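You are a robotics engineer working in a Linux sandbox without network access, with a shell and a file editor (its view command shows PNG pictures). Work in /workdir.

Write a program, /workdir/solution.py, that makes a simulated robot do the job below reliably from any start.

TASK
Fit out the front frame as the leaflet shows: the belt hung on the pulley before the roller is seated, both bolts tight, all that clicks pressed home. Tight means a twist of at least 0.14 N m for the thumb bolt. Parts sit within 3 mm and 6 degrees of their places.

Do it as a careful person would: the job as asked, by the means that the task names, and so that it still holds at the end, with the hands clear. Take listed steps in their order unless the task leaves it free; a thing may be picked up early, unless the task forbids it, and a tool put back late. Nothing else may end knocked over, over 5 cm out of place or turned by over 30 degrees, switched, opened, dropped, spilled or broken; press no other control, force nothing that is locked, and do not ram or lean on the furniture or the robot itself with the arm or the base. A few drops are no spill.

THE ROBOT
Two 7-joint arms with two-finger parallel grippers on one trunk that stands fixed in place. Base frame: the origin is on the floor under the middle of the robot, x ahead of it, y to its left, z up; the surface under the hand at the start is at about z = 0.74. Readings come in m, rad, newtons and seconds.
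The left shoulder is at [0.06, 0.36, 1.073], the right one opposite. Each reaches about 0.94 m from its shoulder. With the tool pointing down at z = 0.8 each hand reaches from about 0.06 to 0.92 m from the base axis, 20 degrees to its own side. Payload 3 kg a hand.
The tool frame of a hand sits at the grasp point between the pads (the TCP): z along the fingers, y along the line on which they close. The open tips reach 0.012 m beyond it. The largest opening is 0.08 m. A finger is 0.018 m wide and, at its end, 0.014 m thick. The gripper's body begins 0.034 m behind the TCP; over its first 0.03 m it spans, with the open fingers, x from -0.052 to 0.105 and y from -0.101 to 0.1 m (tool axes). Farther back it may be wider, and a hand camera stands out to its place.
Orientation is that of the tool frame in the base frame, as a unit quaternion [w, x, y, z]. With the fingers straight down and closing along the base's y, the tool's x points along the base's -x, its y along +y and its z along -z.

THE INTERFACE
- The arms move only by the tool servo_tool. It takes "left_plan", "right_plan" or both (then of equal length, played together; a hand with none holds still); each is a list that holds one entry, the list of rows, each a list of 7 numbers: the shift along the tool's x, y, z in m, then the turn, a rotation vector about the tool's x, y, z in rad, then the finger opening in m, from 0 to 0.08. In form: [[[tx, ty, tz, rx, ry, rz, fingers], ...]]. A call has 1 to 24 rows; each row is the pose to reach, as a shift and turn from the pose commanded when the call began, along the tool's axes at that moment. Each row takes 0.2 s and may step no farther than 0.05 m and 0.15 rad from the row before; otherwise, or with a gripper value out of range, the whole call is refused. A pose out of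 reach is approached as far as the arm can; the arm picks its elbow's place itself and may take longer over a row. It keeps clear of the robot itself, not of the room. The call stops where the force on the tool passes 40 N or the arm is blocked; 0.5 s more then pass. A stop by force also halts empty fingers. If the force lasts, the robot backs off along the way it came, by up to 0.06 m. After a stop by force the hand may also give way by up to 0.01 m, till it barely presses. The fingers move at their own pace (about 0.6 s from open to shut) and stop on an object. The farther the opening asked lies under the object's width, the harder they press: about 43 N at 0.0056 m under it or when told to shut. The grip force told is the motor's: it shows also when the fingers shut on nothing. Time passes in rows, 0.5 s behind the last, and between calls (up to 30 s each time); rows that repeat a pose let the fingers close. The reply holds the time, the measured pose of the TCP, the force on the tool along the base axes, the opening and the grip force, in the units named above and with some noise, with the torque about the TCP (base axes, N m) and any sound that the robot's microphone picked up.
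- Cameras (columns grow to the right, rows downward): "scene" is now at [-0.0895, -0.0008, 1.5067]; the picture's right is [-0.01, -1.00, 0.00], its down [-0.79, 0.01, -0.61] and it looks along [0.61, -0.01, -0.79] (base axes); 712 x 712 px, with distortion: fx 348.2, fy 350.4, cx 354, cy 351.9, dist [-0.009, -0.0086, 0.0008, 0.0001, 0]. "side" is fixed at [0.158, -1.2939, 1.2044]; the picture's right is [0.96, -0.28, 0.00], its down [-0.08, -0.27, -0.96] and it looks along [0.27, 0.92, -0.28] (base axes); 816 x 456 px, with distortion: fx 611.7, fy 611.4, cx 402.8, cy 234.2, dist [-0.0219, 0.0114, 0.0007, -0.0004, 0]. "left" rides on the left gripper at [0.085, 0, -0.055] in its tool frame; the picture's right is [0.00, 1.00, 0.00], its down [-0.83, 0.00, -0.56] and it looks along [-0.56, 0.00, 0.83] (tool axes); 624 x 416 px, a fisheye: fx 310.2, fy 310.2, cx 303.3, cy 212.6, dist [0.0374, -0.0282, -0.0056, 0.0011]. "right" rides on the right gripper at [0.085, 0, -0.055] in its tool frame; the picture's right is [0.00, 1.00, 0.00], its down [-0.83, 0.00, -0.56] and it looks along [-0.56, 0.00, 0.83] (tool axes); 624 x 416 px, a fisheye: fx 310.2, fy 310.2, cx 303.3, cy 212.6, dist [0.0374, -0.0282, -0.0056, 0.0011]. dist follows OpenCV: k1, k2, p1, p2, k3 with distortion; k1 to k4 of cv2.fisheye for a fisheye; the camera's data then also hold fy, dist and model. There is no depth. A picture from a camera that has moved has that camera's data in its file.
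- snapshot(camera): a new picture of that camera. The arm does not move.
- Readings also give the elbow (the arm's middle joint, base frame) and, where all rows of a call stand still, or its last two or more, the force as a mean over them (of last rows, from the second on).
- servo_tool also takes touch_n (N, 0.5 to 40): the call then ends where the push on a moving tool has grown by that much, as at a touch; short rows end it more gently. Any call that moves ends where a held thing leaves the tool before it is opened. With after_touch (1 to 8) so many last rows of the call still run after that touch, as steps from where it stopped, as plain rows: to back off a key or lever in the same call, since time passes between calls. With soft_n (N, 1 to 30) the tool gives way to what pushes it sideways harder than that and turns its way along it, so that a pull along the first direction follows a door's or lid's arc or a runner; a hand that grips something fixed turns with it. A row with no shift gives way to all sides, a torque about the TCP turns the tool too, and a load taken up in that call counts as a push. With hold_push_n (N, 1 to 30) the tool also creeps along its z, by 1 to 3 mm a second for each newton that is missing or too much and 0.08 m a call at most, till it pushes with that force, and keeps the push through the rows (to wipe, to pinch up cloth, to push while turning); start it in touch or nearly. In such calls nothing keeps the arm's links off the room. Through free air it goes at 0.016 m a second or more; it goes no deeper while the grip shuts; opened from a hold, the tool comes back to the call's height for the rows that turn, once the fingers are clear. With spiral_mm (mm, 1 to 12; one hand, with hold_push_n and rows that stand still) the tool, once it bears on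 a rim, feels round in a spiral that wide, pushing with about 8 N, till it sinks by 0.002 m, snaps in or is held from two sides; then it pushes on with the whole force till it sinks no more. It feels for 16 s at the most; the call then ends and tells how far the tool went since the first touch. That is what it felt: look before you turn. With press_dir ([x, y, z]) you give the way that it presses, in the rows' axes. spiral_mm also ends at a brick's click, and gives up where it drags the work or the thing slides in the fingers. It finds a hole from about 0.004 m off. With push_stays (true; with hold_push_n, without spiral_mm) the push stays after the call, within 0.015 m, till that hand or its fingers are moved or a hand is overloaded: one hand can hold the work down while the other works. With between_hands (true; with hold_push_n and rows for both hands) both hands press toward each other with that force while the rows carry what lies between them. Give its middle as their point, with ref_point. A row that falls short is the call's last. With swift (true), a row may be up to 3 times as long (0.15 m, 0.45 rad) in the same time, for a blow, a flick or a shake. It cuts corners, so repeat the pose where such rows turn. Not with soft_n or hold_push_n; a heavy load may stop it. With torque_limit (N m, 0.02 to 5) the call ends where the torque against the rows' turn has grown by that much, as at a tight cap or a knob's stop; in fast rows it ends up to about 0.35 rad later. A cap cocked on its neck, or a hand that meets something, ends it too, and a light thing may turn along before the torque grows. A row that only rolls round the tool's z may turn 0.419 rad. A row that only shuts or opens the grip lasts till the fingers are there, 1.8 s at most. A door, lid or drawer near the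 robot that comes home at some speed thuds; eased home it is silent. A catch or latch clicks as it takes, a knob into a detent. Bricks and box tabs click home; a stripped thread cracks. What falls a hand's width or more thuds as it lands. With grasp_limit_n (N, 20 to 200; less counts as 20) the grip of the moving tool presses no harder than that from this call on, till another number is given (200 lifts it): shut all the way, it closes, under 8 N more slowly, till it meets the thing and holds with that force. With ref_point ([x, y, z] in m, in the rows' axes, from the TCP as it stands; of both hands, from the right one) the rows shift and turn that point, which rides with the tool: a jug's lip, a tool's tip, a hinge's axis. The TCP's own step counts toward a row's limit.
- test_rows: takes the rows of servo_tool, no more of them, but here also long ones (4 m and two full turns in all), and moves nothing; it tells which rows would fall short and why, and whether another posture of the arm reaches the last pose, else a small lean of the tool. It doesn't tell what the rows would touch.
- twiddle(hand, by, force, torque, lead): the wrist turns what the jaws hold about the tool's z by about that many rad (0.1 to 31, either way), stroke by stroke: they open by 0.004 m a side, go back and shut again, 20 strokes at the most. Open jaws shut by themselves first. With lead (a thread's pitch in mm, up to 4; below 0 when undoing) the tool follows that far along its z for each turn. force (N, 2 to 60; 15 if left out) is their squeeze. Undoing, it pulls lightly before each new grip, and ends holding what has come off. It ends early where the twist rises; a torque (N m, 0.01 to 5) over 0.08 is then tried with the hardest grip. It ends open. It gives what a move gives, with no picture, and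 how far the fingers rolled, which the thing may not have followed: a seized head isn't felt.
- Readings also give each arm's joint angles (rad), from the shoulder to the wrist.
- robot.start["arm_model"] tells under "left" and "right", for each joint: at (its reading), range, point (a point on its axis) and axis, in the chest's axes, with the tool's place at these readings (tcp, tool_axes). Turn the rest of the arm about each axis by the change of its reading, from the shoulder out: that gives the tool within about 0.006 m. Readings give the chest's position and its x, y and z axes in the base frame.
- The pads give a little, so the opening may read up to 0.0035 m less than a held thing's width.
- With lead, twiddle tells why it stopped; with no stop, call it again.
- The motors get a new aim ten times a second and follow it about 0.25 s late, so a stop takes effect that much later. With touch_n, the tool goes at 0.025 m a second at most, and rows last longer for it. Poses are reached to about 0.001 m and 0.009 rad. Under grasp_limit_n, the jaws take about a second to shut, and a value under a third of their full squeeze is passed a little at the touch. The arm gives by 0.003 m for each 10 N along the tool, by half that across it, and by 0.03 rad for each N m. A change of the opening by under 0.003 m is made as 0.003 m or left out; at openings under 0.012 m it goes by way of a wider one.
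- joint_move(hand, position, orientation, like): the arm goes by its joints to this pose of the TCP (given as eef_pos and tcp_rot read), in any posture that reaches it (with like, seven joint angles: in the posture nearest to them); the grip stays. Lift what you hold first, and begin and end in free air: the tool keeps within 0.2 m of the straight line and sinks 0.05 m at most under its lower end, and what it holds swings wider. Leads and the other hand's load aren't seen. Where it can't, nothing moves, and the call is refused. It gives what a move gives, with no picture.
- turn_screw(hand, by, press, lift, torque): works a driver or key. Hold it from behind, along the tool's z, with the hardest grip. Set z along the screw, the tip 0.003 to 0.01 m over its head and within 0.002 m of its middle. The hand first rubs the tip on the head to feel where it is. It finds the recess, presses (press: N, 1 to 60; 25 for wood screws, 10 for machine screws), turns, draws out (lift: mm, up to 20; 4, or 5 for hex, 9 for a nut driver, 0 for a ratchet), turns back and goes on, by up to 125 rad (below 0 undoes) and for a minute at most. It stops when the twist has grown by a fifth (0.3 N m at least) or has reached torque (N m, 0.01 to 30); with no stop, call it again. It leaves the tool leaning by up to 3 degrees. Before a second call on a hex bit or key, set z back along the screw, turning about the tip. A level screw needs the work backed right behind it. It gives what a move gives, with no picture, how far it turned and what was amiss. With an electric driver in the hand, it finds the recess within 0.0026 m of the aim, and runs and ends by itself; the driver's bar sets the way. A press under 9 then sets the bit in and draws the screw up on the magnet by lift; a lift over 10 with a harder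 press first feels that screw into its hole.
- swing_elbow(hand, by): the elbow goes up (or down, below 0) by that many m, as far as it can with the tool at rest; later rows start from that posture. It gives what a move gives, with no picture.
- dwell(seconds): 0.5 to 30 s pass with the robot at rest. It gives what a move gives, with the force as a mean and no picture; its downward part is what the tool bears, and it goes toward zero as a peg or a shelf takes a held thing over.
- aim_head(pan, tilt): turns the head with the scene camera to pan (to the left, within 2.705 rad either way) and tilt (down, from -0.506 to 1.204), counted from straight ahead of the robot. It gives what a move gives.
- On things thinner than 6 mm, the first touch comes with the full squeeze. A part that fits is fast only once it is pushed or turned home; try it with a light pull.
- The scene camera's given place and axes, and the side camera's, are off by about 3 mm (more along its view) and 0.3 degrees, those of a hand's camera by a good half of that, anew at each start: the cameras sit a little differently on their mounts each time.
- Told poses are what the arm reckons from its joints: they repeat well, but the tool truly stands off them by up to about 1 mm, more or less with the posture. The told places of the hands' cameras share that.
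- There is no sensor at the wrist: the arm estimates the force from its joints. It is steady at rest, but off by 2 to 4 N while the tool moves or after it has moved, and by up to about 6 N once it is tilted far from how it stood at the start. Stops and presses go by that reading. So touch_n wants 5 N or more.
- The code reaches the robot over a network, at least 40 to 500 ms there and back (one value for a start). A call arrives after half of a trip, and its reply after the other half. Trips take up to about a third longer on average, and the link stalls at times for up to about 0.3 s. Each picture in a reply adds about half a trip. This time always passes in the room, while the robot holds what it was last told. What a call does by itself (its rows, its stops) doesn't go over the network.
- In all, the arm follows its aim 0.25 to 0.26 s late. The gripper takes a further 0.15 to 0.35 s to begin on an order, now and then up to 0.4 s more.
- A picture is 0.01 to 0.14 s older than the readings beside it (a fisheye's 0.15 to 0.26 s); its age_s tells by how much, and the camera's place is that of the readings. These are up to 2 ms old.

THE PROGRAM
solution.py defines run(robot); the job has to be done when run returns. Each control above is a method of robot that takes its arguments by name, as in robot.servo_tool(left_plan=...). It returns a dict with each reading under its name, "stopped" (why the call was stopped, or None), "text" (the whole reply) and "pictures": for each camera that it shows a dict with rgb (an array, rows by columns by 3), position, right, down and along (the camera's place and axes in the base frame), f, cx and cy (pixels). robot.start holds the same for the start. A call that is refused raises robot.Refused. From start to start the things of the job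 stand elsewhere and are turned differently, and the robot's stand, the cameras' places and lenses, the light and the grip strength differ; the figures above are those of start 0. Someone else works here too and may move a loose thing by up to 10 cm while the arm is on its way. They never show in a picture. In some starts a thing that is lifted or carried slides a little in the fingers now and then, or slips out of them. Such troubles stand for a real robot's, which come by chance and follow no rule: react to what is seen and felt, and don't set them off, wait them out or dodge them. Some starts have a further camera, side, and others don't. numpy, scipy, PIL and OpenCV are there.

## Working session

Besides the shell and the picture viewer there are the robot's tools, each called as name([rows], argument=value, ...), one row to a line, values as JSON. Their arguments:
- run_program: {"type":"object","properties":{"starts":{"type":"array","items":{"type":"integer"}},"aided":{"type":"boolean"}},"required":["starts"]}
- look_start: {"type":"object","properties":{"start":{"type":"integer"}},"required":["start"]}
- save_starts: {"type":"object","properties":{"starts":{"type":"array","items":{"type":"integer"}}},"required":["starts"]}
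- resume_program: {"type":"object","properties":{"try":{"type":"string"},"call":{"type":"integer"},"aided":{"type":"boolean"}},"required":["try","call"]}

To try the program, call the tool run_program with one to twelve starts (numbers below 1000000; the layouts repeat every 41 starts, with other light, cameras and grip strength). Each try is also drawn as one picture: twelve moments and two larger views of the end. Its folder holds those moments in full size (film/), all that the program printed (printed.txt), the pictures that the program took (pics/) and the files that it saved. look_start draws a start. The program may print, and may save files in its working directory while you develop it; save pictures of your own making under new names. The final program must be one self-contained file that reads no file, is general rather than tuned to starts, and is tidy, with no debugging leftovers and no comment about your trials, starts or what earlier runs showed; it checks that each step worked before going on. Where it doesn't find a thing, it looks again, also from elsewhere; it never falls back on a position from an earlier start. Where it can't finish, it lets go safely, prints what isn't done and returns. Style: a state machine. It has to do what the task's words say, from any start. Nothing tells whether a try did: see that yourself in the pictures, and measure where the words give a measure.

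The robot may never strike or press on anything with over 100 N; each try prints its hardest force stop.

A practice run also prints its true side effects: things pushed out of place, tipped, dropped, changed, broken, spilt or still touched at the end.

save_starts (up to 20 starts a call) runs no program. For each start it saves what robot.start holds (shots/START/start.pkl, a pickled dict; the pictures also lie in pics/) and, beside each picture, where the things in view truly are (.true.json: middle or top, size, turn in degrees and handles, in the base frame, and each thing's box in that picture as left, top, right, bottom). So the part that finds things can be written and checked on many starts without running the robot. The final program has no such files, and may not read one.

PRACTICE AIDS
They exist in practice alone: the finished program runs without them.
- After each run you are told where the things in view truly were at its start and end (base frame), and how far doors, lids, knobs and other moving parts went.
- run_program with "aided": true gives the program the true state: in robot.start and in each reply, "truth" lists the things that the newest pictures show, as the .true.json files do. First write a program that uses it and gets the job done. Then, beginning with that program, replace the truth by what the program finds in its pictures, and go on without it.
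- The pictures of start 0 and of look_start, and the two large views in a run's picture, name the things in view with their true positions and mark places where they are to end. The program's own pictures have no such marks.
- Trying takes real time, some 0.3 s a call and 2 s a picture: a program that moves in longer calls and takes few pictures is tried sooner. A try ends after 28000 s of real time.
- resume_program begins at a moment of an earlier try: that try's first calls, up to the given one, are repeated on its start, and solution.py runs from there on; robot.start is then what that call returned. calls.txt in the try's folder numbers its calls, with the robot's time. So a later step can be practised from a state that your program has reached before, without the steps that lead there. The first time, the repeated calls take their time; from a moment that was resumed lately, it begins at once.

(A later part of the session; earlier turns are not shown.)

```bash
cd /workdir/dev; wc -l src/*.py *.py | tail -60; ls /workdir; ls /workdir/*/ | head -50
```

```text
    18 dropr.py
    11 drops.py
    26 exp1.py
    40 exp2.py
    58 exp3.py
    29 exp4.py
     8 exp5.py
    24 exp6.py
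    20 exp7.py
    42 exp8.py
    14 exp_head.py
    10 ff2.py
    12 ff3.py
    35 fitframe.py
    50 fp.py
    77 geo.py
    24 hard.py
   112 harness.py
   108 lib.py
   103 lib0.py
   202 old_geometry.py
   127 old_hand.py
   171 old_plan.py
    50 old_push.py
     7 sh.py
    14 stats.py
     5 sub.py
     7 t1.py
    28 t10.py
    27 t11.py
    22 t12.py
    13 t13.py
    22 t14.py
    19 t15.py
    12 t16.py
    12 t17.py
    17 t18.py
    22 t19.py
     9 t2.py
    11 t20.py
     9 t21.py
     7 t22.py
    19 t23.py
     8 t24.py
    43 t25.py
    32 t26.py
    24 t27.py
    21 t28.py
     9 t29.py
    19 t3.py
     9 t30.py
    21 t31.py
    11 t32.py
    13 t4.py
    13 t5.py
    10 t6.py
    15 t7.py
     6 t8.py
    19 t9.py
  4406 total
dev
pics
runs
shots
solution.py
start0
/workdir/dev/:
a.py
base0.py
belt.sh
br.sh
build.py
drop.py
dropr.py
drops.py
exp1.py
exp2.py
exp3.py
exp4.py
exp5.py
exp6.py
exp7.py
exp8.py
exp_head.py
ff.pkl
ff2.pkl
ff2.py
ff3.pkl
ff3.py
fitframe.py
fp.py
geo.py
hard.pkl
hard.py
harness.py
lg.sh
lib.py
lib0.py
old_geometry.py
old_hand.py
old_plan.py
old_push.py
rl.sh
sh.py
src
src_v2
src_v3a
stats.py
sub.py
t1.py
t10.py
t11.py
t12.py
t13.py
t14.py
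t15.py
```

```bash
cd /workdir/dev; cat src/10_geometry.py src/20_models.py
```

```text
import itertools
from collections import Counter
from copy import copy
from dataclasses import dataclass, replace
from enum import Enum, auto
from functools import cache, cached_property
from operator import attrgetter, itemgetter

import cv2
import numpy as np
from scipy.ndimage import maximum_filter1d
from scipy.signal import argrelextrema
from scipy.spatial.transform import Rotation

MM = 0.001
DEG = np.pi / 180
X, Y, Z = np.eye(3)
ORIGIN = np.eye(4)


# ------------------------------------------------------------------ poses

def pose(shift=(0, 0, 0), turn=(0, 0, 0)):
    """A 4 x 4 pose from a shift and a rotation vector."""
    T = np.eye(4)
    T[:3, :3] = cv2.Rodrigues(np.array(turn, float))[0]
    T[:3, 3] = shift
    return T


def at_mm(x, y, z=0):
    return pose(np.array([x, y, z]) * MM)


def inverse(T):
    out = np.eye(4)
    out[:3, :3] = T[:3, :3].T
    out[:3, 3] = -T[:3, 3] @ T[:3, :3]
    return out


def apply(T, points):
    return np.asarray(points) @ T[:3, :3].T + T[:3, 3]


def apply_each(poses, points):
    poses = np.asarray(poses)
    return points @ poses[:, :3, :3].transpose(0, 2, 1) + poses[:, None, :3, 3]


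def shifted(T, shift):
    """T moved along the outer axes."""
    out = T.copy()
    out[:3, 3] += shift
    return out


def turned(T, turn, about):
    """T turned round a point, both given in the outer axes."""
    return pose(about, turn) @ shifted(T, -np.asarray(about))


def rotvec(T):
    return Rotation.from_matrix(T[:3, :3]).as_rotvec()


def angle_between(A, B):
    return np.arccos(np.clip(((A[:3, :3] * B[:3, :3]).sum() - 1) / 2, -1, 1))


def distance_between(A, B):
    return np.linalg.norm(A[:3, 3] - B[:3, 3])


def tilt_of(T):
    return np.arccos(np.clip(T[2, 2], -1, 1))


def blend(A, B, share):
    """The pose that share of the straight way from A to B."""
    step = inverse(A) @ B
    return A @ pose(step[:3, 3] * share, rotvec(step) * share)


def unit(v):
    return v / (np.linalg.norm(v, axis=-1, keepdims=True) + 1e-12)


def swing(start, end):
    """The shortest turn that takes one direction into another."""
    axis = np.cross(start, end)
    return unit(axis) * np.arctan2(np.linalg.norm(axis), start @ end)


def adjoint(T):
    """Maps a small shift and turn given in the axes of T to the outer axes."""
    R = T[:3, :3]
    return np.block([[R, np.cross(T[:3, 3], R.T).T], [np.zeros((3, 3)), R]])


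def ticks(reach, step):
    """Evenly spaced values from -reach to reach, zero among them."""
    count = round(reach / step)
    return np.arange(-count, count + 1) * step


def grid(*axes):
    return np.stack(np.meshgrid(*axes, indexing="ij"), -1).reshape(-1, len(axes))


# ------------------------------------------------------------------ solids

class Solid:
    """A box, or a cylinder round one of the axes, given by its extents in mm.

    One without thickness is a mark on a face. The edges of one that is not sharp are not looked for, and
    those of a blunt one only against the background."""

    def __init__(self, x, y, z, axis=None, bore=0, sharp=True, blunt=False, painted=True):
        extents = np.sort(np.array([x, y, z], float)) * MM
        self.centre, self.half = extents.mean(1), (extents[:, 1] - extents[:, 0]) / 2
        self.axis, self.across = axis, [k for k in range(3) if k != axis]
        self.radius, self.bore = self.half[self.across[0]], bore / 2 * MM
        self.sharp, self.blunt, self.painted, self.flat = sharp, blunt, painted, self.half.min() == 0
        self.corners = self.centre + self.half * grid(*[(-1, 1)] * 3)

    def distance(self, points):
        """Signed distance of points from the surface."""
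        q = np.abs(points - self.centre).T
        if self.axis is None:
            d = q - self.half[:, None]
        else:
            off_axis = np.hypot(*q[self.across])
            radial = np.maximum(off_axis - self.radius, (self.bore or -1) - off_axis)
            d = np.array([radial, q[self.axis] - self.half[self.axis]])
        return np.sqrt((np.maximum(d, 0) ** 2).sum(0)) + np.minimum(d.max(0), 0)

    def hit(self, eye, rays, grow):
        """How far each ray runs before it enters the solid, infinite where it misses."""
        start, half = eye - self.centre, np.maximum(self.half + grow, 0)
        near, far = 0, np.inf
        for k in range(3) if self.axis is None else [self.axis]:
            middle, spread = -start[k] / rays[:, k], half[k] / np.abs(rays[:, k])
            near, far = np.maximum(near, middle - spread), np.minimum(far, middle + spread)
        if self.axis is not None:
            flat_rays, flat_start = rays[:, self.across], start[self.across]
            length = (flat_rays ** 2).sum(1)
            middle = -(flat_rays @ flat_start) / length
            outer, inner = [np.sqrt(np.maximum(middle ** 2 - (flat_start @ flat_start - r * r) / length, 0))
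                            for r in (self.radius + grow, self.bore and self.bore - grow)]
            near, far = np.maximum(near, middle - outer), np.minimum(far, middle + outer)
            near = np.where(np.abs(near - middle) < inner, middle + inner, near)
        return np.where(near < far, near, np.inf)

    def line(self, middle, k, spacing):
        """Points on a line through the whole length of the solid along axis k."""
        count = round(2 * self.half[k] / spacing)
        return middle + np.outer((np.arange(count) * 2 + 1 - count) / max(count, 1) * self.half[k], np.eye(3)[k])

    def edges(self, spacing):
        """Rows of point, tangent and two outward directions along the edges."""
        axes, rows = np.eye(3), []
        ends = [(-axes[k], axes[k]) if self.half[k] else (axes[k],) for k in range(3)]
        if self.axis is None:
            for k in range(3):
                for a, b in itertools.product(ends[k - 1], ends[k - 2]):
                    rows.append((self.line(self.centre + (a + b) * self.half, k, spacing), axes[k], a, b))
        else:
            a, b = axes[self.across]
            for radius, end in itertools.product({self.radius, self.bore or self.radius}, ends[self.axis]):
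                turn = np.linspace(0, 2 * np.pi, max(6, round(2 * np.pi * radius / spacing)), False)[:, None]
                spoke, tangent = np.cos(turn) * a + np.sin(turn) * b, np.cos(turn) * b - np.sin(turn) * a
                rows.append((self.centre + end * self.half + radius * spoke, tangent, spoke, end))
        return np.concatenate([np.stack(np.broadcast_arrays(*row), 1) for row in rows])

    def flanks(self, eye, spacing):
        """Points and tangents of the two straight outlines that a cylinder shows to the eye."""
        u, v = (eye - self.centre)[self.across]
        a, b = np.eye(3)[self.across]
        turns = np.arctan2(v, u) + np.array([-1, 1]) * np.arccos(self.radius / max(np.hypot(u, v), self.radius))
        points = np.concatenate([self.line(self.centre + self.radius * (np.cos(t) * a + np.sin(t) * b),
                                           self.axis, spacing) for t in turns])
        return points, np.tile(np.eye(3)[self.axis], (len(points), 1))

    def skin(self, spacing):
        """Points spread over the whole surface."""
        points = grid(*[np.linspace(-1, 1, max(2, int(np.ceil(2 * h / spacing)) + 1)) for h in self.half])
        points = points[np.abs(points).max(1) == 1]
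        if self.axis is not None:
            reach = np.abs(points[:, self.across]).max(1)
            points[:, self.across] = unit(points[:, self.across]) * reach[:, None]
            points = points[reach * self.radius >= self.bore]
        return self.centre + points * self.half


def span(middle, size):
    return middle - size / 2, middle + size / 2


def block(size_x, size_y, z, at=(0, 0), **more):
    return Solid(span(at[0], size_x), span(at[1], size_y), z, **more)


def post(diameter, z, at=(0, 0), **more):
    """An upright cylinder."""
    return Solid(span(at[0], diameter), span(at[1], diameter), z, axis=2, **more)


def drum(diameter, y, height=0, **more):
    """A cylinder that lies along y."""
    return Solid(span(0, diameter), y, span(height, diameter), axis=1, **more)


def spot(diameter, x, height):
    """A round mark on a face that looks along x."""
    return Solid((x, x), span(0, diameter), span(height, diameter), axis=0)


class Shape:
    """Solids that together make one thing."""

    def __init__(self, *solids):
        self.solids = solids
        self.massive = [s for s in solids if not s.flat]
        self.corners = np.concatenate([s.corners for s in solids])
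        self.low, self.high = self.corners.min(0), self.corners.max(0)
        self.centre, self.radius = (self.low + self.high) / 2, np.linalg.norm(self.high - self.low) / 2

    def distance(self, points):
        return np.min([s.distance(points) for s in self.massive], 0)

    def hit(self, eye, rays, grow=0.0):
        rays = np.where(np.abs(rays) < 1e-9, 1e-9, rays)
        return np.min([s.hit(eye, rays, grow) for s in self.massive], 0)

    @cached_property
    def painted(self):
        return Shape(*[s for s in self.massive if s.painted])

    @cached_property
    def skin(self):
        return np.concatenate([s.skin(max(3 * MM, self.radius / 22)) for s in self.massive])

    @cached_property
    def rims(self):
        return np.concatenate([s.edges(self.radius / 3)[:, 0] for s in self.massive])

    @cache
    def creases(self, spacing):
        """Solid, points and tangents of the marks, and of the edges that no other solid covers or continues."""
        found = []
        for solid in (s for s in self.solids if s.sharp):
            points, tangents, a, b = solid.edges(spacing).transpose(1, 0, 2)
            filled = sum(self.distance(points + 0.2 * MM * (i * a + j * b)) < 0 for i in (-1, 1) for j in (-1, 1))
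            keep = (filled % 2 == 1) | solid.flat
            found.append((solid, points[keep], tangents[keep]))
        return found

    def outline(self, eye, spacing):
        """Points and tangents of all lines that the shape shows to the eye."""
        flanks = [(s, *s.flanks(eye, spacing)) for s in self.massive if s.sharp and s.axis is not None]
        lines = [(np.full(len(points), s.blunt), points, tangents) for s, points, tangents in self.creases(spacing) + flanks]
        blunt, points, tangents = map(np.concatenate, zip(*lines))
        reach = np.linalg.norm(points - eye, axis=1) + blunt * 2 * self.radius
        seen = self.hit(eye, unit(points - eye), -0.1 * MM) > reach - 0.1 * MM
        return points[seen], tangents[seen]


class Body:
    """A shape that stands at a pose."""

    def __init__(self, shape, place):
        self.shape, self.pose, self.back = shape, place, inverse(place)
        self.centre = apply(place, shape.centre)

    @cached_property
    def top(self):
        return apply(self.pose, self.shape.skin)[:, 2].max()

    @cached_property
    def foot(self):
        """The point under its middle, as low as its lowest."""
        return np.r_[self.centre[:2], apply(self.pose, self.shape.skin)[:, 2].min()]

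    @cached_property
    def boxes(self):
        """Lowest and highest corner of each solid, in the outer axes."""
        corners = np.array([apply(self.pose, s.corners) for s in self.shape.massive])
        return corners.min(1), corners.max(1)

    def hit(self, eye, rays, grow=0.0):
        lengths = np.full(len(rays), np.inf)
        towards = self.centre - eye
        near = towards @ towards - (rays @ towards) ** 2 < (self.shape.radius + 2 * grow) ** 2
        if near.any():
            lengths[near] = self.shape.hit(apply(self.back, eye), rays[near] @ self.pose[:3, :3], grow)
        return lengths


def hidden(eye, points, bodies, grow=1 * MM):
    """Which points the bodies hide from the eye."""
    rays, reach = unit(points - eye), np.linalg.norm(points - eye, axis=1)
    behind = np.zeros(len(points), bool)
    for body in bodies:
        behind |= body.hit(eye, rays, grow) < reach - 3 * grow
    return behind


def gaps(points, bodies, most):
    """How far each point is from the nearest of the bodies, up to a most."""
    flat = points.reshape(-1, 3)
    order = np.argsort(flat[:, 1])
    xs, ys, zs = flat[order].T.copy()
    lowest, highest = flat.min(0) - most, flat.max(0) + most
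    result = np.full(len(flat), most)
    for body in bodies:
        lows, highs = body.boxes
        for k in np.flatnonzero(((lows < highest) & (highs > lowest)).all(1)):
            low, high = lows[k] - most, highs[k] + most
            a, b = np.searchsorted(ys, (low[1], high[1]))
            near = order[a:b][(zs[a:b] < high[2]) & (xs[a:b] > low[0]) & (xs[a:b] < high[0])]
            if len(near):
                found = body.shape.massive[k].distance(apply(body.back, flat[near]))
                result[near] = np.minimum(result[near], found)
    return result.reshape(points.shape[:-1])


# ------------------------------------------------------------------ the work
# Sizes are in mm. The bench axes have their origin on the table under the middle of the frame,
# x along its arms toward the beam, y to the left and z up.

LEFT, RIGHT = 1, -1
SIDES = (LEFT, RIGHT)
TABLE_HEIGHT = 0.74
TABLE = Shape(Solid((-275, 430), (-1000, 465), (-200, 0)))
TRAY = Solid((-3, 85), (-200, 200), (30, 34.3))


def frame_side(s):
    """One arm of the frame with its wheel bracket and the block that it stands on."""
    def y(a, b):
        return s * a, s * b

    solids = [Solid((-117.5, 85), y(200, 220), (30, 70)), Solid((-111, 109), y(195.7, 223.8), (0, 30)),
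              Solid((7, 12), y(220, 260), (30.5, 50)), Solid((68, 73), y(220, 260), (30.5, 50)),
              post(6.3, (70, 79), (-102, s * 210)), post(7, (70, 79), (100, s * 198)),
              post(6.4, (70, 70), (-60, s * 210)), Solid((114.5, 117.5), y(110, 130), (0, 63)),
              Solid((117.5, 140), y(110, 130), (0, 5), sharp=False)]
    for cheek in y(226, 231), y(251, 256):
        solids += [Solid((12, 68), cheek, (30.5, 41)), Solid((12, 35.5), cheek, (41, 56)),
                   Solid((44.5, 68), cheek, (41, 56))]
    return solids + [block(4, 20, (70, 78), (x, s * 210), sharp=False) for x in (-69.5, -50.5)]


FRAME = Shape(
    TRAY, Solid((-3, -0.4), (-200, 200), (34.3, 38)), Solid((85, 114.5), (-9.4, 9.4), (30, 58.5)),
    *[Solid((85, 114.5), (s * 9.4, s * 220), (30, 70)) for s in SIDES], block(14.3, 75.3, (70, 70), (99.9, -90.2)),
    post(3.8, (34.3, 46.5), (42, 83.5)), post(3.8, (34.3, 46.5), (42, 177.5)),
    post(5.8, (34.3, 46.5), (48, -40)), post(5.8, (34.3, 46.5), (48, -110)),
    post(32, (34.3, 45), (42, 30), bore=27), post(22.3, (70, 77), (99.7, 59.7), bore=18),
    block(19, 23.5, (34.3, 51), (15.7, -166.2)), block(13.9, 17.5, (51, 51), (15.7, -166.2)),
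    block(25.5, 36, (70, 77), (100, 120), sharp=False), *frame_side(LEFT), *frame_side(RIGHT))

STANDS = Shape(
    Solid((-217, -157), (-105, 148), (0, 6)), *[block(52, 20, (6, 62), (-187, y)) for y in (-91, 134)],
    *[block(47, 43, (0, 4), (-60, s * 405)) for s in SIDES],
    *[block(8, 32, (4, 9), (x, s * 405)) for s in SIDES for x in (-78, -42)],
    *[block(32, 32, (0, 19.3), (25, s * 405)) for s in SIDES], *[post(7, (19.3, 19.3), (25, s * 405)) for s in SIDES])

NEXT_JOB = Shape(*[Solid(span(x, 18), (-600, -481), (0, 13)) for x in (-215, -168)], Solid((-280, -40), (-900, -600), (0, 14)),
                 Solid((-35, 100), (-900, -545), (0, 75)), Solid((125, 350), (-900, -595), (0, 260)))

LEAFLET = Shape(Solid((0, 1), (-210, 210), (3, 303)), Solid((0, 0), (-200, 200), (11, 275)))
LEAFLET_STAND = Shape(Solid((-7, 150), (-218, 218), (-5, 310)))
LEAFLET_LEAN = pose(turn=30 * DEG * Y)


@dataclass(frozen=True)
class Paint:
    """A colour in shares of the table's, and how far shade may dim and light may raise it."""
    colour: tuple
    darkest: float = 0.45
    brightest: float = 1.6
    on_top: bool = False    # it stands out only on the faces that look up


RIBBED, CREAM = Paint(None, on_top=True), Paint((1.5, 1.47, 1.44), 0.84, on_top=True)
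NAVY, GREY = Paint((0.55, 0.6, 0.69), 0.4, 1.2), Paint((0.6, 0.6, 0.63), 0.7, 1.35)
BLACK, GLOSSY_BLACK = Paint((0.3, 0.3, 0.31), 0.2, 1.4), Paint((0.3, 0.3, 0.31), 0.1, 1.9)
GREEN, BLUE, YELLOW = Paint((0.24, 0.51, 0.31)), Paint((0.19, 0.41, 0.85)), Paint((1.25, 1.04, 0.26))
ORANGE, SCARLET, CRIMSON = Paint((1.2, 0.62, 0.25)), Paint((1.13, 0.42, 0.3)), Paint((1.2, 0.4, 0.39), 0.3)


@dataclass(frozen=True)
class Grip:
    """Faces to take a part by: the turn of the closing line off the part's y (None: any), their distance
    apart, the band of heights that the pads may cover, and where along its y the part balances."""
    turn: float
    width: float
    band: tuple
    balance: float = 0


@dataclass(eq=False)
class Kind:
    """A sort of part, in its own axes: upright as it is fitted, the origin under its middle."""
    name: str
    shape: Shape
    paint: Paint
    ways_round: int         # how many turns about z look and fit alike; 0 for any
    grips: list
    rim: float              # how far above its seat it first meets the frame
    soft: bool = False
    clicks: bool = False
    let_go: float = 0       # how far above its seat the fingers have to leave it
    stands: tuple = ()      # the holders on the bench that are made for it
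    ways_over: int = 1      # how many turns about y look and fit alike
    mouth: Solid = None     # where it is hollow and looks pitch dark

    @property
    def colour(self):
        """Its paint, if that stands out on all its faces."""
        return None if self.paint is GREY or self.paint and self.paint.on_top else self.paint

    @cached_property
    def turns(self):
        """The turns about its z that leave the part as it was."""
        return [pose(turn=angle * Z) for angle in np.linspace(0, 2 * np.pi, self.ways_round or 24, False)]

    @cached_property
    def rolls(self):
        """The same about its y."""
        return [turned(ORIGIN, angle * Y, self.shape.centre) for angle in np.linspace(0, 2 * np.pi, self.ways_over, False)]

    def spins(self, place):
        """Whether a turn about the vertical makes no difference to it at this pose."""
        return self.ways_round == 0 and abs(place[2, 2]) > 0.98


MODULE = Kind("power module", Shape(
    block(51, 110.5, (0, 2), painted=False), block(43.6, 76.3, (2, 20)),
    *[block(1.6, 76.3, (20, 30.4), (6 * k, 0)) for k in np.arange(-3.5, 4)],
    *[post(6.8, (2, 2), (0, s * 47)) for s in SIDES]), RIBBED, 2, [Grip(90, 44, (21.5, 30))], rim=13)
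CAPACITOR = Kind("capacitor", Shape(post(24.7, (0, 36.2)), post(19, (36.2, 36.2))),
                 GREEN, 0, [Grip(None, 25, (14, 36))], rim=11)
SENSOR = Kind("sensor", Shape(block(11.5, 15.5, (0, 42)), *[spot(4, s * 5.75, 35) for s in SIDES]),
              ORANGE, 2, [Grip(0, 16, (21, 42)), Grip(90, 12, (21, 42))], rim=17, clicks=True)
PAD = Kind("motor pad", Shape(post(29.8, (0, 3.5), bore=8), post(23.6, (3.5, 17.8), bore=8)),
           BLUE, 0, [Grip(None, 24, (7.5, 18))], rim=13, soft=True)
GROMMET = Kind("cord grommet", Shape(
    block(31.5, 17.2, (0, 21.7)), *[block(2.8, 27, (0, 21.7), (s * 17.15, 0)) for s in SIDES],
    *[spot(7, s * 18.55, 10) for s in SIDES]), CREAM, 2, [Grip(0, 18, (13.5, 22)), Grip(90, 37, (4, 22))], rim=12)
BREAKER = Kind("breaker", Shape(post(15.1, (0, 20)), post(9.5, (20, 24))),
               YELLOW, 0, [Grip(None, 16, (9, 20))], rim=7, clicks=True)
SWITCH = Kind("switch", Shape(block(17.5, 27.7, (0, 17)), block(14, 22, (17, 20))),
              CRIMSON, 2, [Grip(0, 28, (9, 17)), Grip(90, 18, (9, 17))], rim=7, clicks=True)
WHEEL = Kind("wheel", Shape(drum(49.6, span(0, 12.4), 25, blunt=True), drum(44.6, span(0, 17.6), 25, blunt=True),
                            drum(7.6, span(0, 29.5), 25, painted=False)),
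             GREY, 2, [Grip(0, 18, (41, 50))], rim=15, let_go=10.5, ways_over=72,
             stands=tuple(at_mm(-60, s * 405, 4.3) for s in SIDES))
HOOD = Kind("hood", Shape(block(62.6, 36, (0, 28))), GLOSSY_BLACK, 2, [Grip(90, 63, (9, 28)), Grip(0, 36.5, (21.5, 28))],
            rim=20, clicks=True, mouth=block(52, 27, (-0.5, -0.5)))
BELT = Kind("belt", Shape(post(99.7, (0, 9.4), bore=93)), BLACK, 0, [Grip(0, 3.3, (2, 9), 48.2)], rim=5, ways_over=2)
CRADLE, ROLLER_SEAT = at_mm(-187, 0, 73), at_mm(-60, 0, 74)
ROLLER = Kind("roller", Shape(
    drum(42, (-180, 180), painted=False), drum(32, (-183, 183), painted=False, sharp=False),
    *[drum(size, y, sharp=False) for size, y in ((72, (-155, -152)), (63, (-171, -155)), (72, (-174, -171)))],
    drum(12, (-199, 199), painted=False), *[block(14, 24, (-4, 4), (0, s * 211), painted=False) for s in SIDES],
    *[post(8, (4, 4), (0, s * 210)) for s in SIDES]),
    BLACK, 1, [Grip(90, 42, (-9, 9), -22)], rim=8, ways_over=2, stands=(CRADLE,))
ROLLER_END = Kind("roller's end", Shape(block(14, 24, (-4, 4), (0, -211)), post(8, (4, 4), (0, -210))), None, 1, [], rim=0)
BOLT = Kind("thumb bolt", Shape(post(24, (28, 40)), post(12, (21.5, 28), painted=False), post(6, (0, 21.5), painted=False)),
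            None, 0, [Grip(None, 24, (29, 40))], rim=21.5, stands=tuple(at_mm(25, s * 405, 2.7) for s in SIDES))
BUMPER = Kind("bumper", Shape(post(27.4, (0, 15.5)), post(22, (15.5, 18.8), sharp=False), post(18.5, (18.8, 19.8)),
                              post(8, (0, 0))),
              BLACK, 0, [Grip(None, 28, (2.5, 16))], rim=9, soft=True, clicks=True)
CUSHION = Kind("cushion", Shape(post(25.4, (0, 13.8)), post(8.4, (0, 0))),
               SCARLET, 0, [Grip(None, 26, (2.5, 14))], rim=9, soft=True, clicks=True)

# The belt round the pulley's axis, in the roller's axes, and how far below that it hangs.
BELT_ON_PULLEY = pose(-163 * MM * Y, -6 * DEG * Y) @ pose(turn=90 * DEG * X) @ at_mm(0, 0, -4.7)
BELT_SAG = 14 * MM
# Its way there, as shift and yaw: over the shaft, past the frame's arm, across the flange with the held side
# leading, and sideways into the groove.
BELT_WAY = np.array([(-6, -80, 4, 8), (-6, -36, 4, 8), (2, -23, 4, 8), (9, -16, 4, 8), (9, -9, 1, 7),
                     (7.8, -6, 1, 4), (7.8, -2, 1, -1), (9, -1, 0, -1), (11.5, -1, 0, 0)])
ROLLER_PLAY = 46 * MM       # how far the roller can lie off the middle of its cradle


def in_line(roller, place):
    """Whether the roller is off a place only along its own length, and by a little roll."""
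    ends = apply(roller - place, np.outer(SIDES, ROLLER.shape.high * Y))
    return np.abs(ends[:, ::2]).max() < 4 * MM and angle_between(roller, place) < 13 * DEG


def hanging_belt(roller):
    return shifted(roller @ BELT_ON_PULLEY, -BELT_SAG * Z)


def round_roller(belt, roller):
    """Whether the belt stands or hangs round the roller."""
    x, y, z = apply(inverse(roller) @ belt, BELT.shape.centre)
    return np.hypot(x, z) < 42 * MM and abs(y) < ROLLER.shape.high[1] and abs(belt[2, 2]) < 0.9


def in_groove(belt, seat):
    off = apply(belt - seat, BELT.shape.centre)
    note("  belt off", (off / MM).round(1), np.arccos(abs(belt[:3, 2] @ seat[:3, 2])) / DEG)  #DBG
    return np.linalg.norm(off) < 2.6 * MM and abs(belt[:3, 2] @ seat[:3, 2]) > np.cos(5 * DEG)


# The leaflet's steps in their order, as the kind of part and its seat. The belt's seat rides on the roller,
# and the belt is seen to once more when that has been moved.
STEPS = [
    (MODULE, at_mm(42, 130.3, 34)), (CAPACITOR, at_mm(42, 30, 34)),
    (PAD, at_mm(48, -40, 34)), (PAD, at_mm(48, -110, 34)), (SENSOR, at_mm(15.8, -166.1, 34)),
    (BREAKER, at_mm(99.8, 59.8, 70)), (GROMMET, at_mm(99.8, 0, 58.5)), (SWITCH, at_mm(99.8, 119.8, 70)),
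    *[(WHEEL, at_mm(40, s * 241, 20)) for s in SIDES],
    *[(HOOD, at_mm(40, -s * 241, 50)) for s in SIDES],
    (BELT, None), (ROLLER, ROLLER_SEAT), (BELT, None),
    *[(BOLT, at_mm(-60, -s * 210, 56.6)) for s in SIDES],
    *[step for s in SIDES for step in ((BUMPER, at_mm(100, s * 198, 70)), (CUSHION, at_mm(-102, s * 210, 70)))]]


@cache
def gripper(opening_mm):
    """The fingers and the rest of the hand, in the tool's axes."""
    w = opening_mm / 2
    steps = [(9, 0, 14.5, (-6, 12)), (9.5, 7, 19, (-12, -6)), (10, 10, 25, (-20, -12)), (11, 10, 28, (-34, -20))]
    fingers = [Solid((-x, x), (s * (w + inner), s * (w + outer)), z) for x, inner, outer, z in steps for s in SIDES]
    return Shape(*fingers), Shape(
        Solid((-21, 21), (-102, 102), (-100, -34)), Solid((-52, -21), (-17, 17), (-80, -44)),
        Solid((72, 110), (-14, 14), (-84, -46)), Solid((21, 80), (-8, 8), (-100, -68)), post(90, (-170, -100)))
```

```bash
cd /workdir/dev; cat src/30_vision.py
```

```text
# ------------------------------------------------------------------ pictures

class View:
    """A picture with its lens, and the pose of its camera."""

    def __init__(self, picture):
        self.rgb = np.asarray(picture["rgb"], np.float32)
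        self.fisheye = picture.get("model") == "fisheye"
        self.focal = np.array([picture["f"], picture.get("fy", picture["f"])])
        self.middle = np.array([picture["cx"], picture["cy"]])
        self.dist = np.array(picture.get("dist", np.zeros(5)), float)
        axes = np.array([picture["right"], picture["down"], picture["along"]]).T
        self.pose = self.told = pose(picture["position"], Rotation.from_matrix(axes).as_rotvec())
        self.usable = np.pad(np.ones(np.subtract(self.rgb.shape[:2], 10), np.float32), 5)
        if self.fisheye:
            u, v = np.moveaxis((np.dstack(np.indices(self.usable.shape)[::-1]) - self.middle) / self.focal, 2, 0)
            self.usable[(np.hypot(u, v) > 1) | (v > 0.56 - 0.2 * u * u)] = 0     # the lens's rim and the hand's body
        self.shades = self.rgb / np.median(self.rgb, (0, 1))
        self.painted, self.frame_score = {}, 0

    @property
    def eye(self):
        return self.pose[:3, 3]

    def shrunk(self, times):
        """The same view with coarser pixels, in which edges draw from farther off."""
        small = copy(self)
        vars(small).pop("grain", None)
        small.rgb, small.shades, small.usable = (cv2.resize(image, None, fx=1 / times, fy=1 / times, interpolation=cv2.INTER_AREA)
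                                                 for image in (self.rgb, self.shades, self.usable))
        small.focal, small.middle, small.painted = self.focal / times, (self.middle + 0.5) / times - 0.5, {}
        return small

    def pixel_size(self, point):
        return np.linalg.norm(point - self.eye, axis=-1) / self.focal[0]

    def project(self, points):
        x, y, z = np.moveaxis(apply(inverse(self.pose), points), -1, 0)
        k = self.dist
        if self.fisheye:
            r = np.sqrt(x * x + y * y) + 1e-12
            angle = np.minimum(np.arctan2(r, z), 1.4)
            a = angle * angle
            scale = angle / r * (1 + a * (k[0] + a * (k[1] + a * (k[2] + a * k[3]))))
            u, v = x * scale, y * scale
        else:
            z = np.maximum(z, 0.5 * np.sqrt(x * x + y * y) + 1e-12)
            x, y = x / z, y / z
            a = x * x + y * y
            scale = 1 + a * (k[0] + a * (k[1] + a * k[4]))
            u = x * scale + 2 * k[2] * x * y + k[3] * (a + 2 * x * x)
            v = y * scale + 2 * k[3] * x * y + k[2] * (a + 2 * y * y)
        return np.stack([u, v], -1) * self.focal + self.middle

    def across(self, points, tangents):
        """Where edge points fall in the picture, and the direction across the edge there."""
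        pixels = self.project(points)
        return pixels, unit(self.project(points + 1e-4 * tangents) - pixels)[..., ::-1] * (1, -1)

    @staticmethod
    def sample(image, pixels):
        flat = pixels.reshape(-1, 2).astype(np.float32)
        rows = np.pad(flat, ((0, 256 - len(flat) % 256), (0, 0))).reshape(-1, 256, 2)
        values = cv2.remap(image, rows, None, cv2.INTER_LINEAR).reshape((-1,) + image.shape[2:])
        return values[:len(flat)].reshape(pixels.shape[:-1] + image.shape[2:])

    def shows(self, points, bodies):
        seen = self.sample(self.usable, self.project(points)) > 0.5
        seen[seen] = ~hidden(self.eye, points[seen], bodies)
        return seen

    def blind(self, solids, place):
        """Leave out what these solids cover."""
        for solid in solids:
            hull = cv2.convexHull(self.project(apply(place, solid.skin(10 * MM))).astype(np.int32))
            cv2.fillConvexPoly(self.usable, hull, 0)
            cv2.polylines(self.usable, [hull], True, 0, 9)

    def balance(self, table_points):
        """Express colours in shares of the table's, whose brightness changes slowly across the picture."""
        smooth = cv2.GaussianBlur(self.rgb, (0, 0), 0.8)
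        pixels = self.project(table_points).astype(int)
        colours = smooth[pixels[:, 1], pixels[:, 0]] if len(pixels) > 20 else smooth[self.usable > 0]
        shades = smooth / np.median(colours, 0)
        found = shades[pixels[:, 1], pixels[:, 0]]
        plain = (np.ptp(found, axis=1) < 0.12) & (np.abs(found.mean(1) - 1) < 0.4)
        sums = np.zeros((smooth.shape[0] // 4 + 1, smooth.shape[1] // 4 + 1, 2), np.float32)
        np.add.at(sums, tuple(pixels[plain].T[::-1] // 4), np.c_[found[plain].mean(1), np.ones(plain.sum())])
        sums = cv2.GaussianBlur(sums, (0, 0), 7) + 1e-3
        self.shades = shades / cv2.resize(sums[..., 0] / sums[..., 1], smooth.shape[1::-1])[..., None]

    def paint(self, paint):
        """How much each pixel looks like this paint, from 0 to 1."""
        if paint is RIBBED and paint not in self.painted:
            grey = np.log(self.shades.mean(2) + 0.1)
            ripple = np.minimum(np.abs(grey - cv2.GaussianBlur(grey, (0, 0), 2.5)) / 0.06, 1)
            self.painted[paint] = cv2.morphologyEx(cv2.GaussianBlur(ripple, (0, 0), 2), cv2.MORPH_OPEN, np.ones((19, 19)))
        elif paint not in self.painted:
            colour = np.array(paint.colour, np.float32)
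            light = np.clip(self.shades @ colour / (colour @ colour), paint.darkest, paint.brightest)
            miss = ((self.shades - light[..., None] * colour) ** 2) @ np.ones(3, np.float32)
            self.painted[paint] = np.exp(-0.5 * miss / (0.07 + 0.25 * colour.std() * light) ** 2)
        return self.painted[paint]

    @cached_property
    def grain(self):
        """At each pixel the doubled direction across the edge there, the longer the clearer the edge is."""
        smooth = cv2.GaussianBlur(np.sqrt(self.rgb + 20), (0, 0), 1.0)
        du, dv = cv2.Sobel(smooth, -1, 1, 0), cv2.Sobel(smooth, -1, 0, 1)
        uu, vv, uv = [a @ np.ones(3, np.float32) for a in (du * du, dv * dv, du * dv)]
        noise = 12 * np.percentile((uu + vv)[self.usable > 0], 25) + 0.3
        return (np.dstack([uu - vv, 2 * uv]) / (uu + vv + noise)[..., None]).astype(np.float32)

    def strange(self, bodies):
        """How clear an edge there is near each pixel that none of the bodies accounts for."""
        free = self.usable.copy()
        for body in bodies:
            points = apply(body.pose, body.shape.outline(apply(body.back, self.eye), 2 * MM)[0])
            free[tuple(self.project(points[self.shows(points, [])]).astype(int).T[::-1])] = 0
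        bends = np.abs(cv2.Laplacian(cv2.GaussianBlur(np.sqrt(self.rgb.mean(2) + 40), (0, 0), 1.4), -1))
        edges = np.clip(bends / (5 * np.median(bends[free > 0]) + 0.005) - 1, 0, 1)
        return cv2.dilate(edges * cv2.erode(free, np.ones((11, 11))), np.ones((9, 9)))

    def edge_offsets(self, pixels, normals, reach):
        """How far across each expected edge the picture shows one, and how clearly."""
        steps = ticks(reach + 1.5, 0.5)
        spots = (pixels[:, None, None] + steps[:, None, None] * normals[:, None, None]
                 + ticks(2, 1)[:, None] * (normals[:, ::-1] * (1, -1))[:, None, None])
        profile = self.sample(self.rgb, spots).mean(2)
        slope = np.linalg.norm(profile[:, 4:] - profile[:, :-4], axis=2)
        before, here, after, steps = slope[:, :-2], slope[:, 1:-1], slope[:, 2:], steps[3:-3]
        peaks = np.sqrt(np.maximum(here - 4, 0)) * (here >= before) * (here > after)
        best = np.arange(len(pixels)), (peaks * np.exp(-0.5 * (steps / (0.6 * reach)) ** 2)).argmax(1)
        bend = np.minimum(before[best] - 2 * here[best] + after[best], -1e-6)
        offsets = steps[best[1]] + np.clip(0.25 * (before[best] - after[best]) / bend, -0.5, 0.5)
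        return offsets, (peaks[best] > 2) * np.minimum(here[best] / 25, 1)


class Sight:
    """What a view should show of a body: its lines, its painted inside and a rim around it, in its own axes."""

    def __init__(self, view, body, others, paint=None):
        self.view, self.paint, shape = view, paint, body.shape
        pixel = view.pixel_size(body.centre)
        eye = apply(body.back, view.eye)
        self.spacing = 2 ** round(np.log2(max(2.5 * pixel, shape.radius / 60) / MM)) * MM
        points, tangents = shape.outline(eye, self.spacing)
        plain = np.abs((unit(points - eye) * tangents).sum(1)) < 0.93
        seen = plain & view.shows(apply(body.pose, points), others)
        self.points, self.tangents = points[seen], tangents[seen]
        self.share = seen.sum() / max(plain.sum(), 1)
        self.weight = self.share ** 2 / pixel * MM if seen.sum() > 5 else 0
        self.inside = self.around = np.zeros((0, 3))
        if paint and self.weight:
            self.spread(body, others, eye, pixel)

    def spread(self, body, others, eye, pixel):
        painted = body.shape.painted
        steps = np.linspace(-1, 1, 44) * (painted.radius + 4 * pixel + 2 * MM)
        plane = apply(pose(painted.centre, swing(Z, unit(eye - painted.centre))), grid(steps, steps, 0))
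        rays = unit(plane - eye)
        depth = painted.hit(eye, rays, -0.5 * MM)
        inside = (eye + rays * np.minimum(depth, 9)[:, None])[depth < 9]
        if self.paint.on_top:
            inside = inside[apply(body.pose, inside)[:, 2] > body.top - 2.5 * MM]
        for mark in (s for s in body.shape.solids if s.flat):
            inside = inside[mark.distance(inside) > 1.5 * MM]
        near, far = (np.isfinite(body.shape.hit(eye, rays, k * (pixel + 0.5 * MM))) for k in (1, 2.5))
        kept = [p[self.view.shows(apply(body.pose, p), others)] for p in (inside, plane[far & ~near])]
        self.inside, self.around = (p[::len(p) // 70 + 1] for p in kept)

    def scores(self, poses):
        """How well the picture agrees with the body at each of some poses that are turned much alike:
        up to 1 for its lines and up to 1 more for its paint."""
        view, every = self.view, len(self.points) // 400 + 1
        points, middle = self.points[::every], poses[len(poses) // 2]
        u, v = view.across(apply(middle, points), self.tangents[::every] @ middle[:3, :3].T)[1].T
        grain = view.sample(view.grain, view.project(apply_each(poses, points)))
        total = (grain[..., 0] @ (u * u - v * v) + grain[..., 1] @ (2 * u * v)) / len(points)
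        for spots, worth in (self.inside, 1), (self.around, -0.5):
            if len(spots):
                total += worth * view.sample(view.paint(self.paint), view.project(apply_each(poses, spots))).mean(1)
        return total if len(self.inside) else 2.5 * total


def sights_of(body, views, others, paint=None):
    """The best few sights of a body."""
    def promise(view):
        return view.shows(points, []).mean() / view.pixel_size(body.centre)

    sights, points = [], apply(body.pose, body.shape.skin[::len(body.shape.skin) // 60 + 1])
    for view in sorted(views, key=promise, reverse=True):
        if sum(s.share for s in sights) < 2.5 and promise(view):
            sights.append(Sight(view, body, others, paint))
    return [s for s in sights if s.weight]


def agreement(sights, poses):
    if not sights:
        return np.zeros(len(poses))
    return np.average([s.scores(poses) for s in sights], 0, [s.weight for s in sights])


def best_shift(sights, place, shifts):
    """The shift of a body that the pictures agree with most: that pose and its score."""
    poses = np.tile(place, (len(shifts), 1, 1))
    poses[:, :3, 3] += shifts
    scores = agreement(sights, poses)
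    return poses[scores.argmax()], scores.max()


def spread_of(shift_mm, turn_deg):
    """The covariance of a pose from the standard deviations of its shifts and turns."""
    return np.diag(np.r_[np.broadcast_to(shift_mm, 3) * MM, np.broadcast_to(turn_deg, 3) * DEG] ** 2)


def fit(sights, place, expected, spread, axes, reaches=(4, 3, 2.5, 2, 2)):
    """Pull the lines of a body, beginning at a place, onto the edges in the pictures. How far it may be from
    its expected pose is given as a covariance in some axes. Returns its pose and the covariance that is left."""
    stiffness, own = np.linalg.inv(spread), inverse(axes) @ expected
    first = inverse(axes) @ place @ inverse(own)
    step = np.r_[first[:3, 3], rotvec(first)]
    for reach in reaches:
        normal, pull = stiffness.copy(), -stiffness @ step
        for sight in sights:
            view, points = sight.view, apply(place, sight.points)
            pixels, normals = view.across(points, sight.tangents @ place[:3, :3].T)
            offsets, weights = view.edge_offsets(pixels, normals, reach)
            weights = weights / (1 + (4 * offsets / reach) ** 2) / (1 + len(points) / 200)
            slopes = np.stack([((view.project(points + 1e-5 * axis) - pixels) * normals).sum(1) / 1e-5
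                               for axis in axes[:3, :3].T], 1)
            slopes = np.c_[slopes, np.cross(apply(inverse(axes), points), slopes)]
            normal += slopes.T @ (slopes * weights[:, None])
            pull += slopes.T @ (weights * offsets)
        step += np.linalg.solve(normal, pull)
        place = axes @ pose(step[:3], step[3:]) @ own
    return place, np.linalg.inv(normal)


class Camera:
    """Learns from the frame's edges in each picture where the bench stands and how the camera sits."""

    PLAY = spread_of(0.4, 0.08)     # what is left unexplained from one posture to the next
    BENCH_SPREAD = spread_of((7, 7, 1), (0.08, 0.08, 0.8))

    def __init__(self, bench, mount_spread):
        self.bench, self.mount = bench, np.eye(4)
        self.spread = np.block([[self.BENCH_SPREAD, np.zeros((6, 6))], [np.zeros((6, 6)), mount_spread]])

    def register(self, view, others):
        """Give the view its pose in the bench axes. Returns the pose of the robot's base in them."""
        view.pose = inverse(self.bench) @ view.told @ self.mount
        lever = adjoint(view.pose)
        effect = np.hstack([np.eye(6), -lever])
        before = effect @ self.spread @ effect.T + lever @ self.PLAY @ lever.T
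        sights = sights_of(Body(FRAME, ORIGIN), [view], others)
        doubt = np.sqrt(before[0, 0] + before[1, 1])
        steps, results = ticks(2.5 * doubt, 0.25 * MM + doubt / 7), []
        for height in ticks(1.2 * np.sqrt(before[2, 2]), 2.5 * MM):
            place = pose(height * Z)
            for _ in range(2):
                place, _ = best_shift(sights, place, grid(steps, steps, 0))
                place, after = fit(sights, place, ORIGIN, before, ORIGIN, (6, 4, 3, 2.5, 2, 2))
            results.append((agreement(sights, [place])[0], place, after))
        view.frame_score, place, after = max(results, key=lambda result: result[0])
        gain = self.spread @ effect.T @ np.linalg.inv(before)
        change = gain @ np.r_[place[:3, 3], rotvec(place)]
        self.spread -= gain @ (before - after) @ gain.T
        self.bench, self.mount = self.bench @ pose(change[:3], change[3:6]), self.mount @ pose(change[6:9], change[9:])
        view.pose = inverse(place) @ view.pose
        view.dbg = (doubt, place, view.frame_score, sum(len(s.points) for s in sights))  #DBG
        return view.pose @ inverse(view.told @ self.mount)
```

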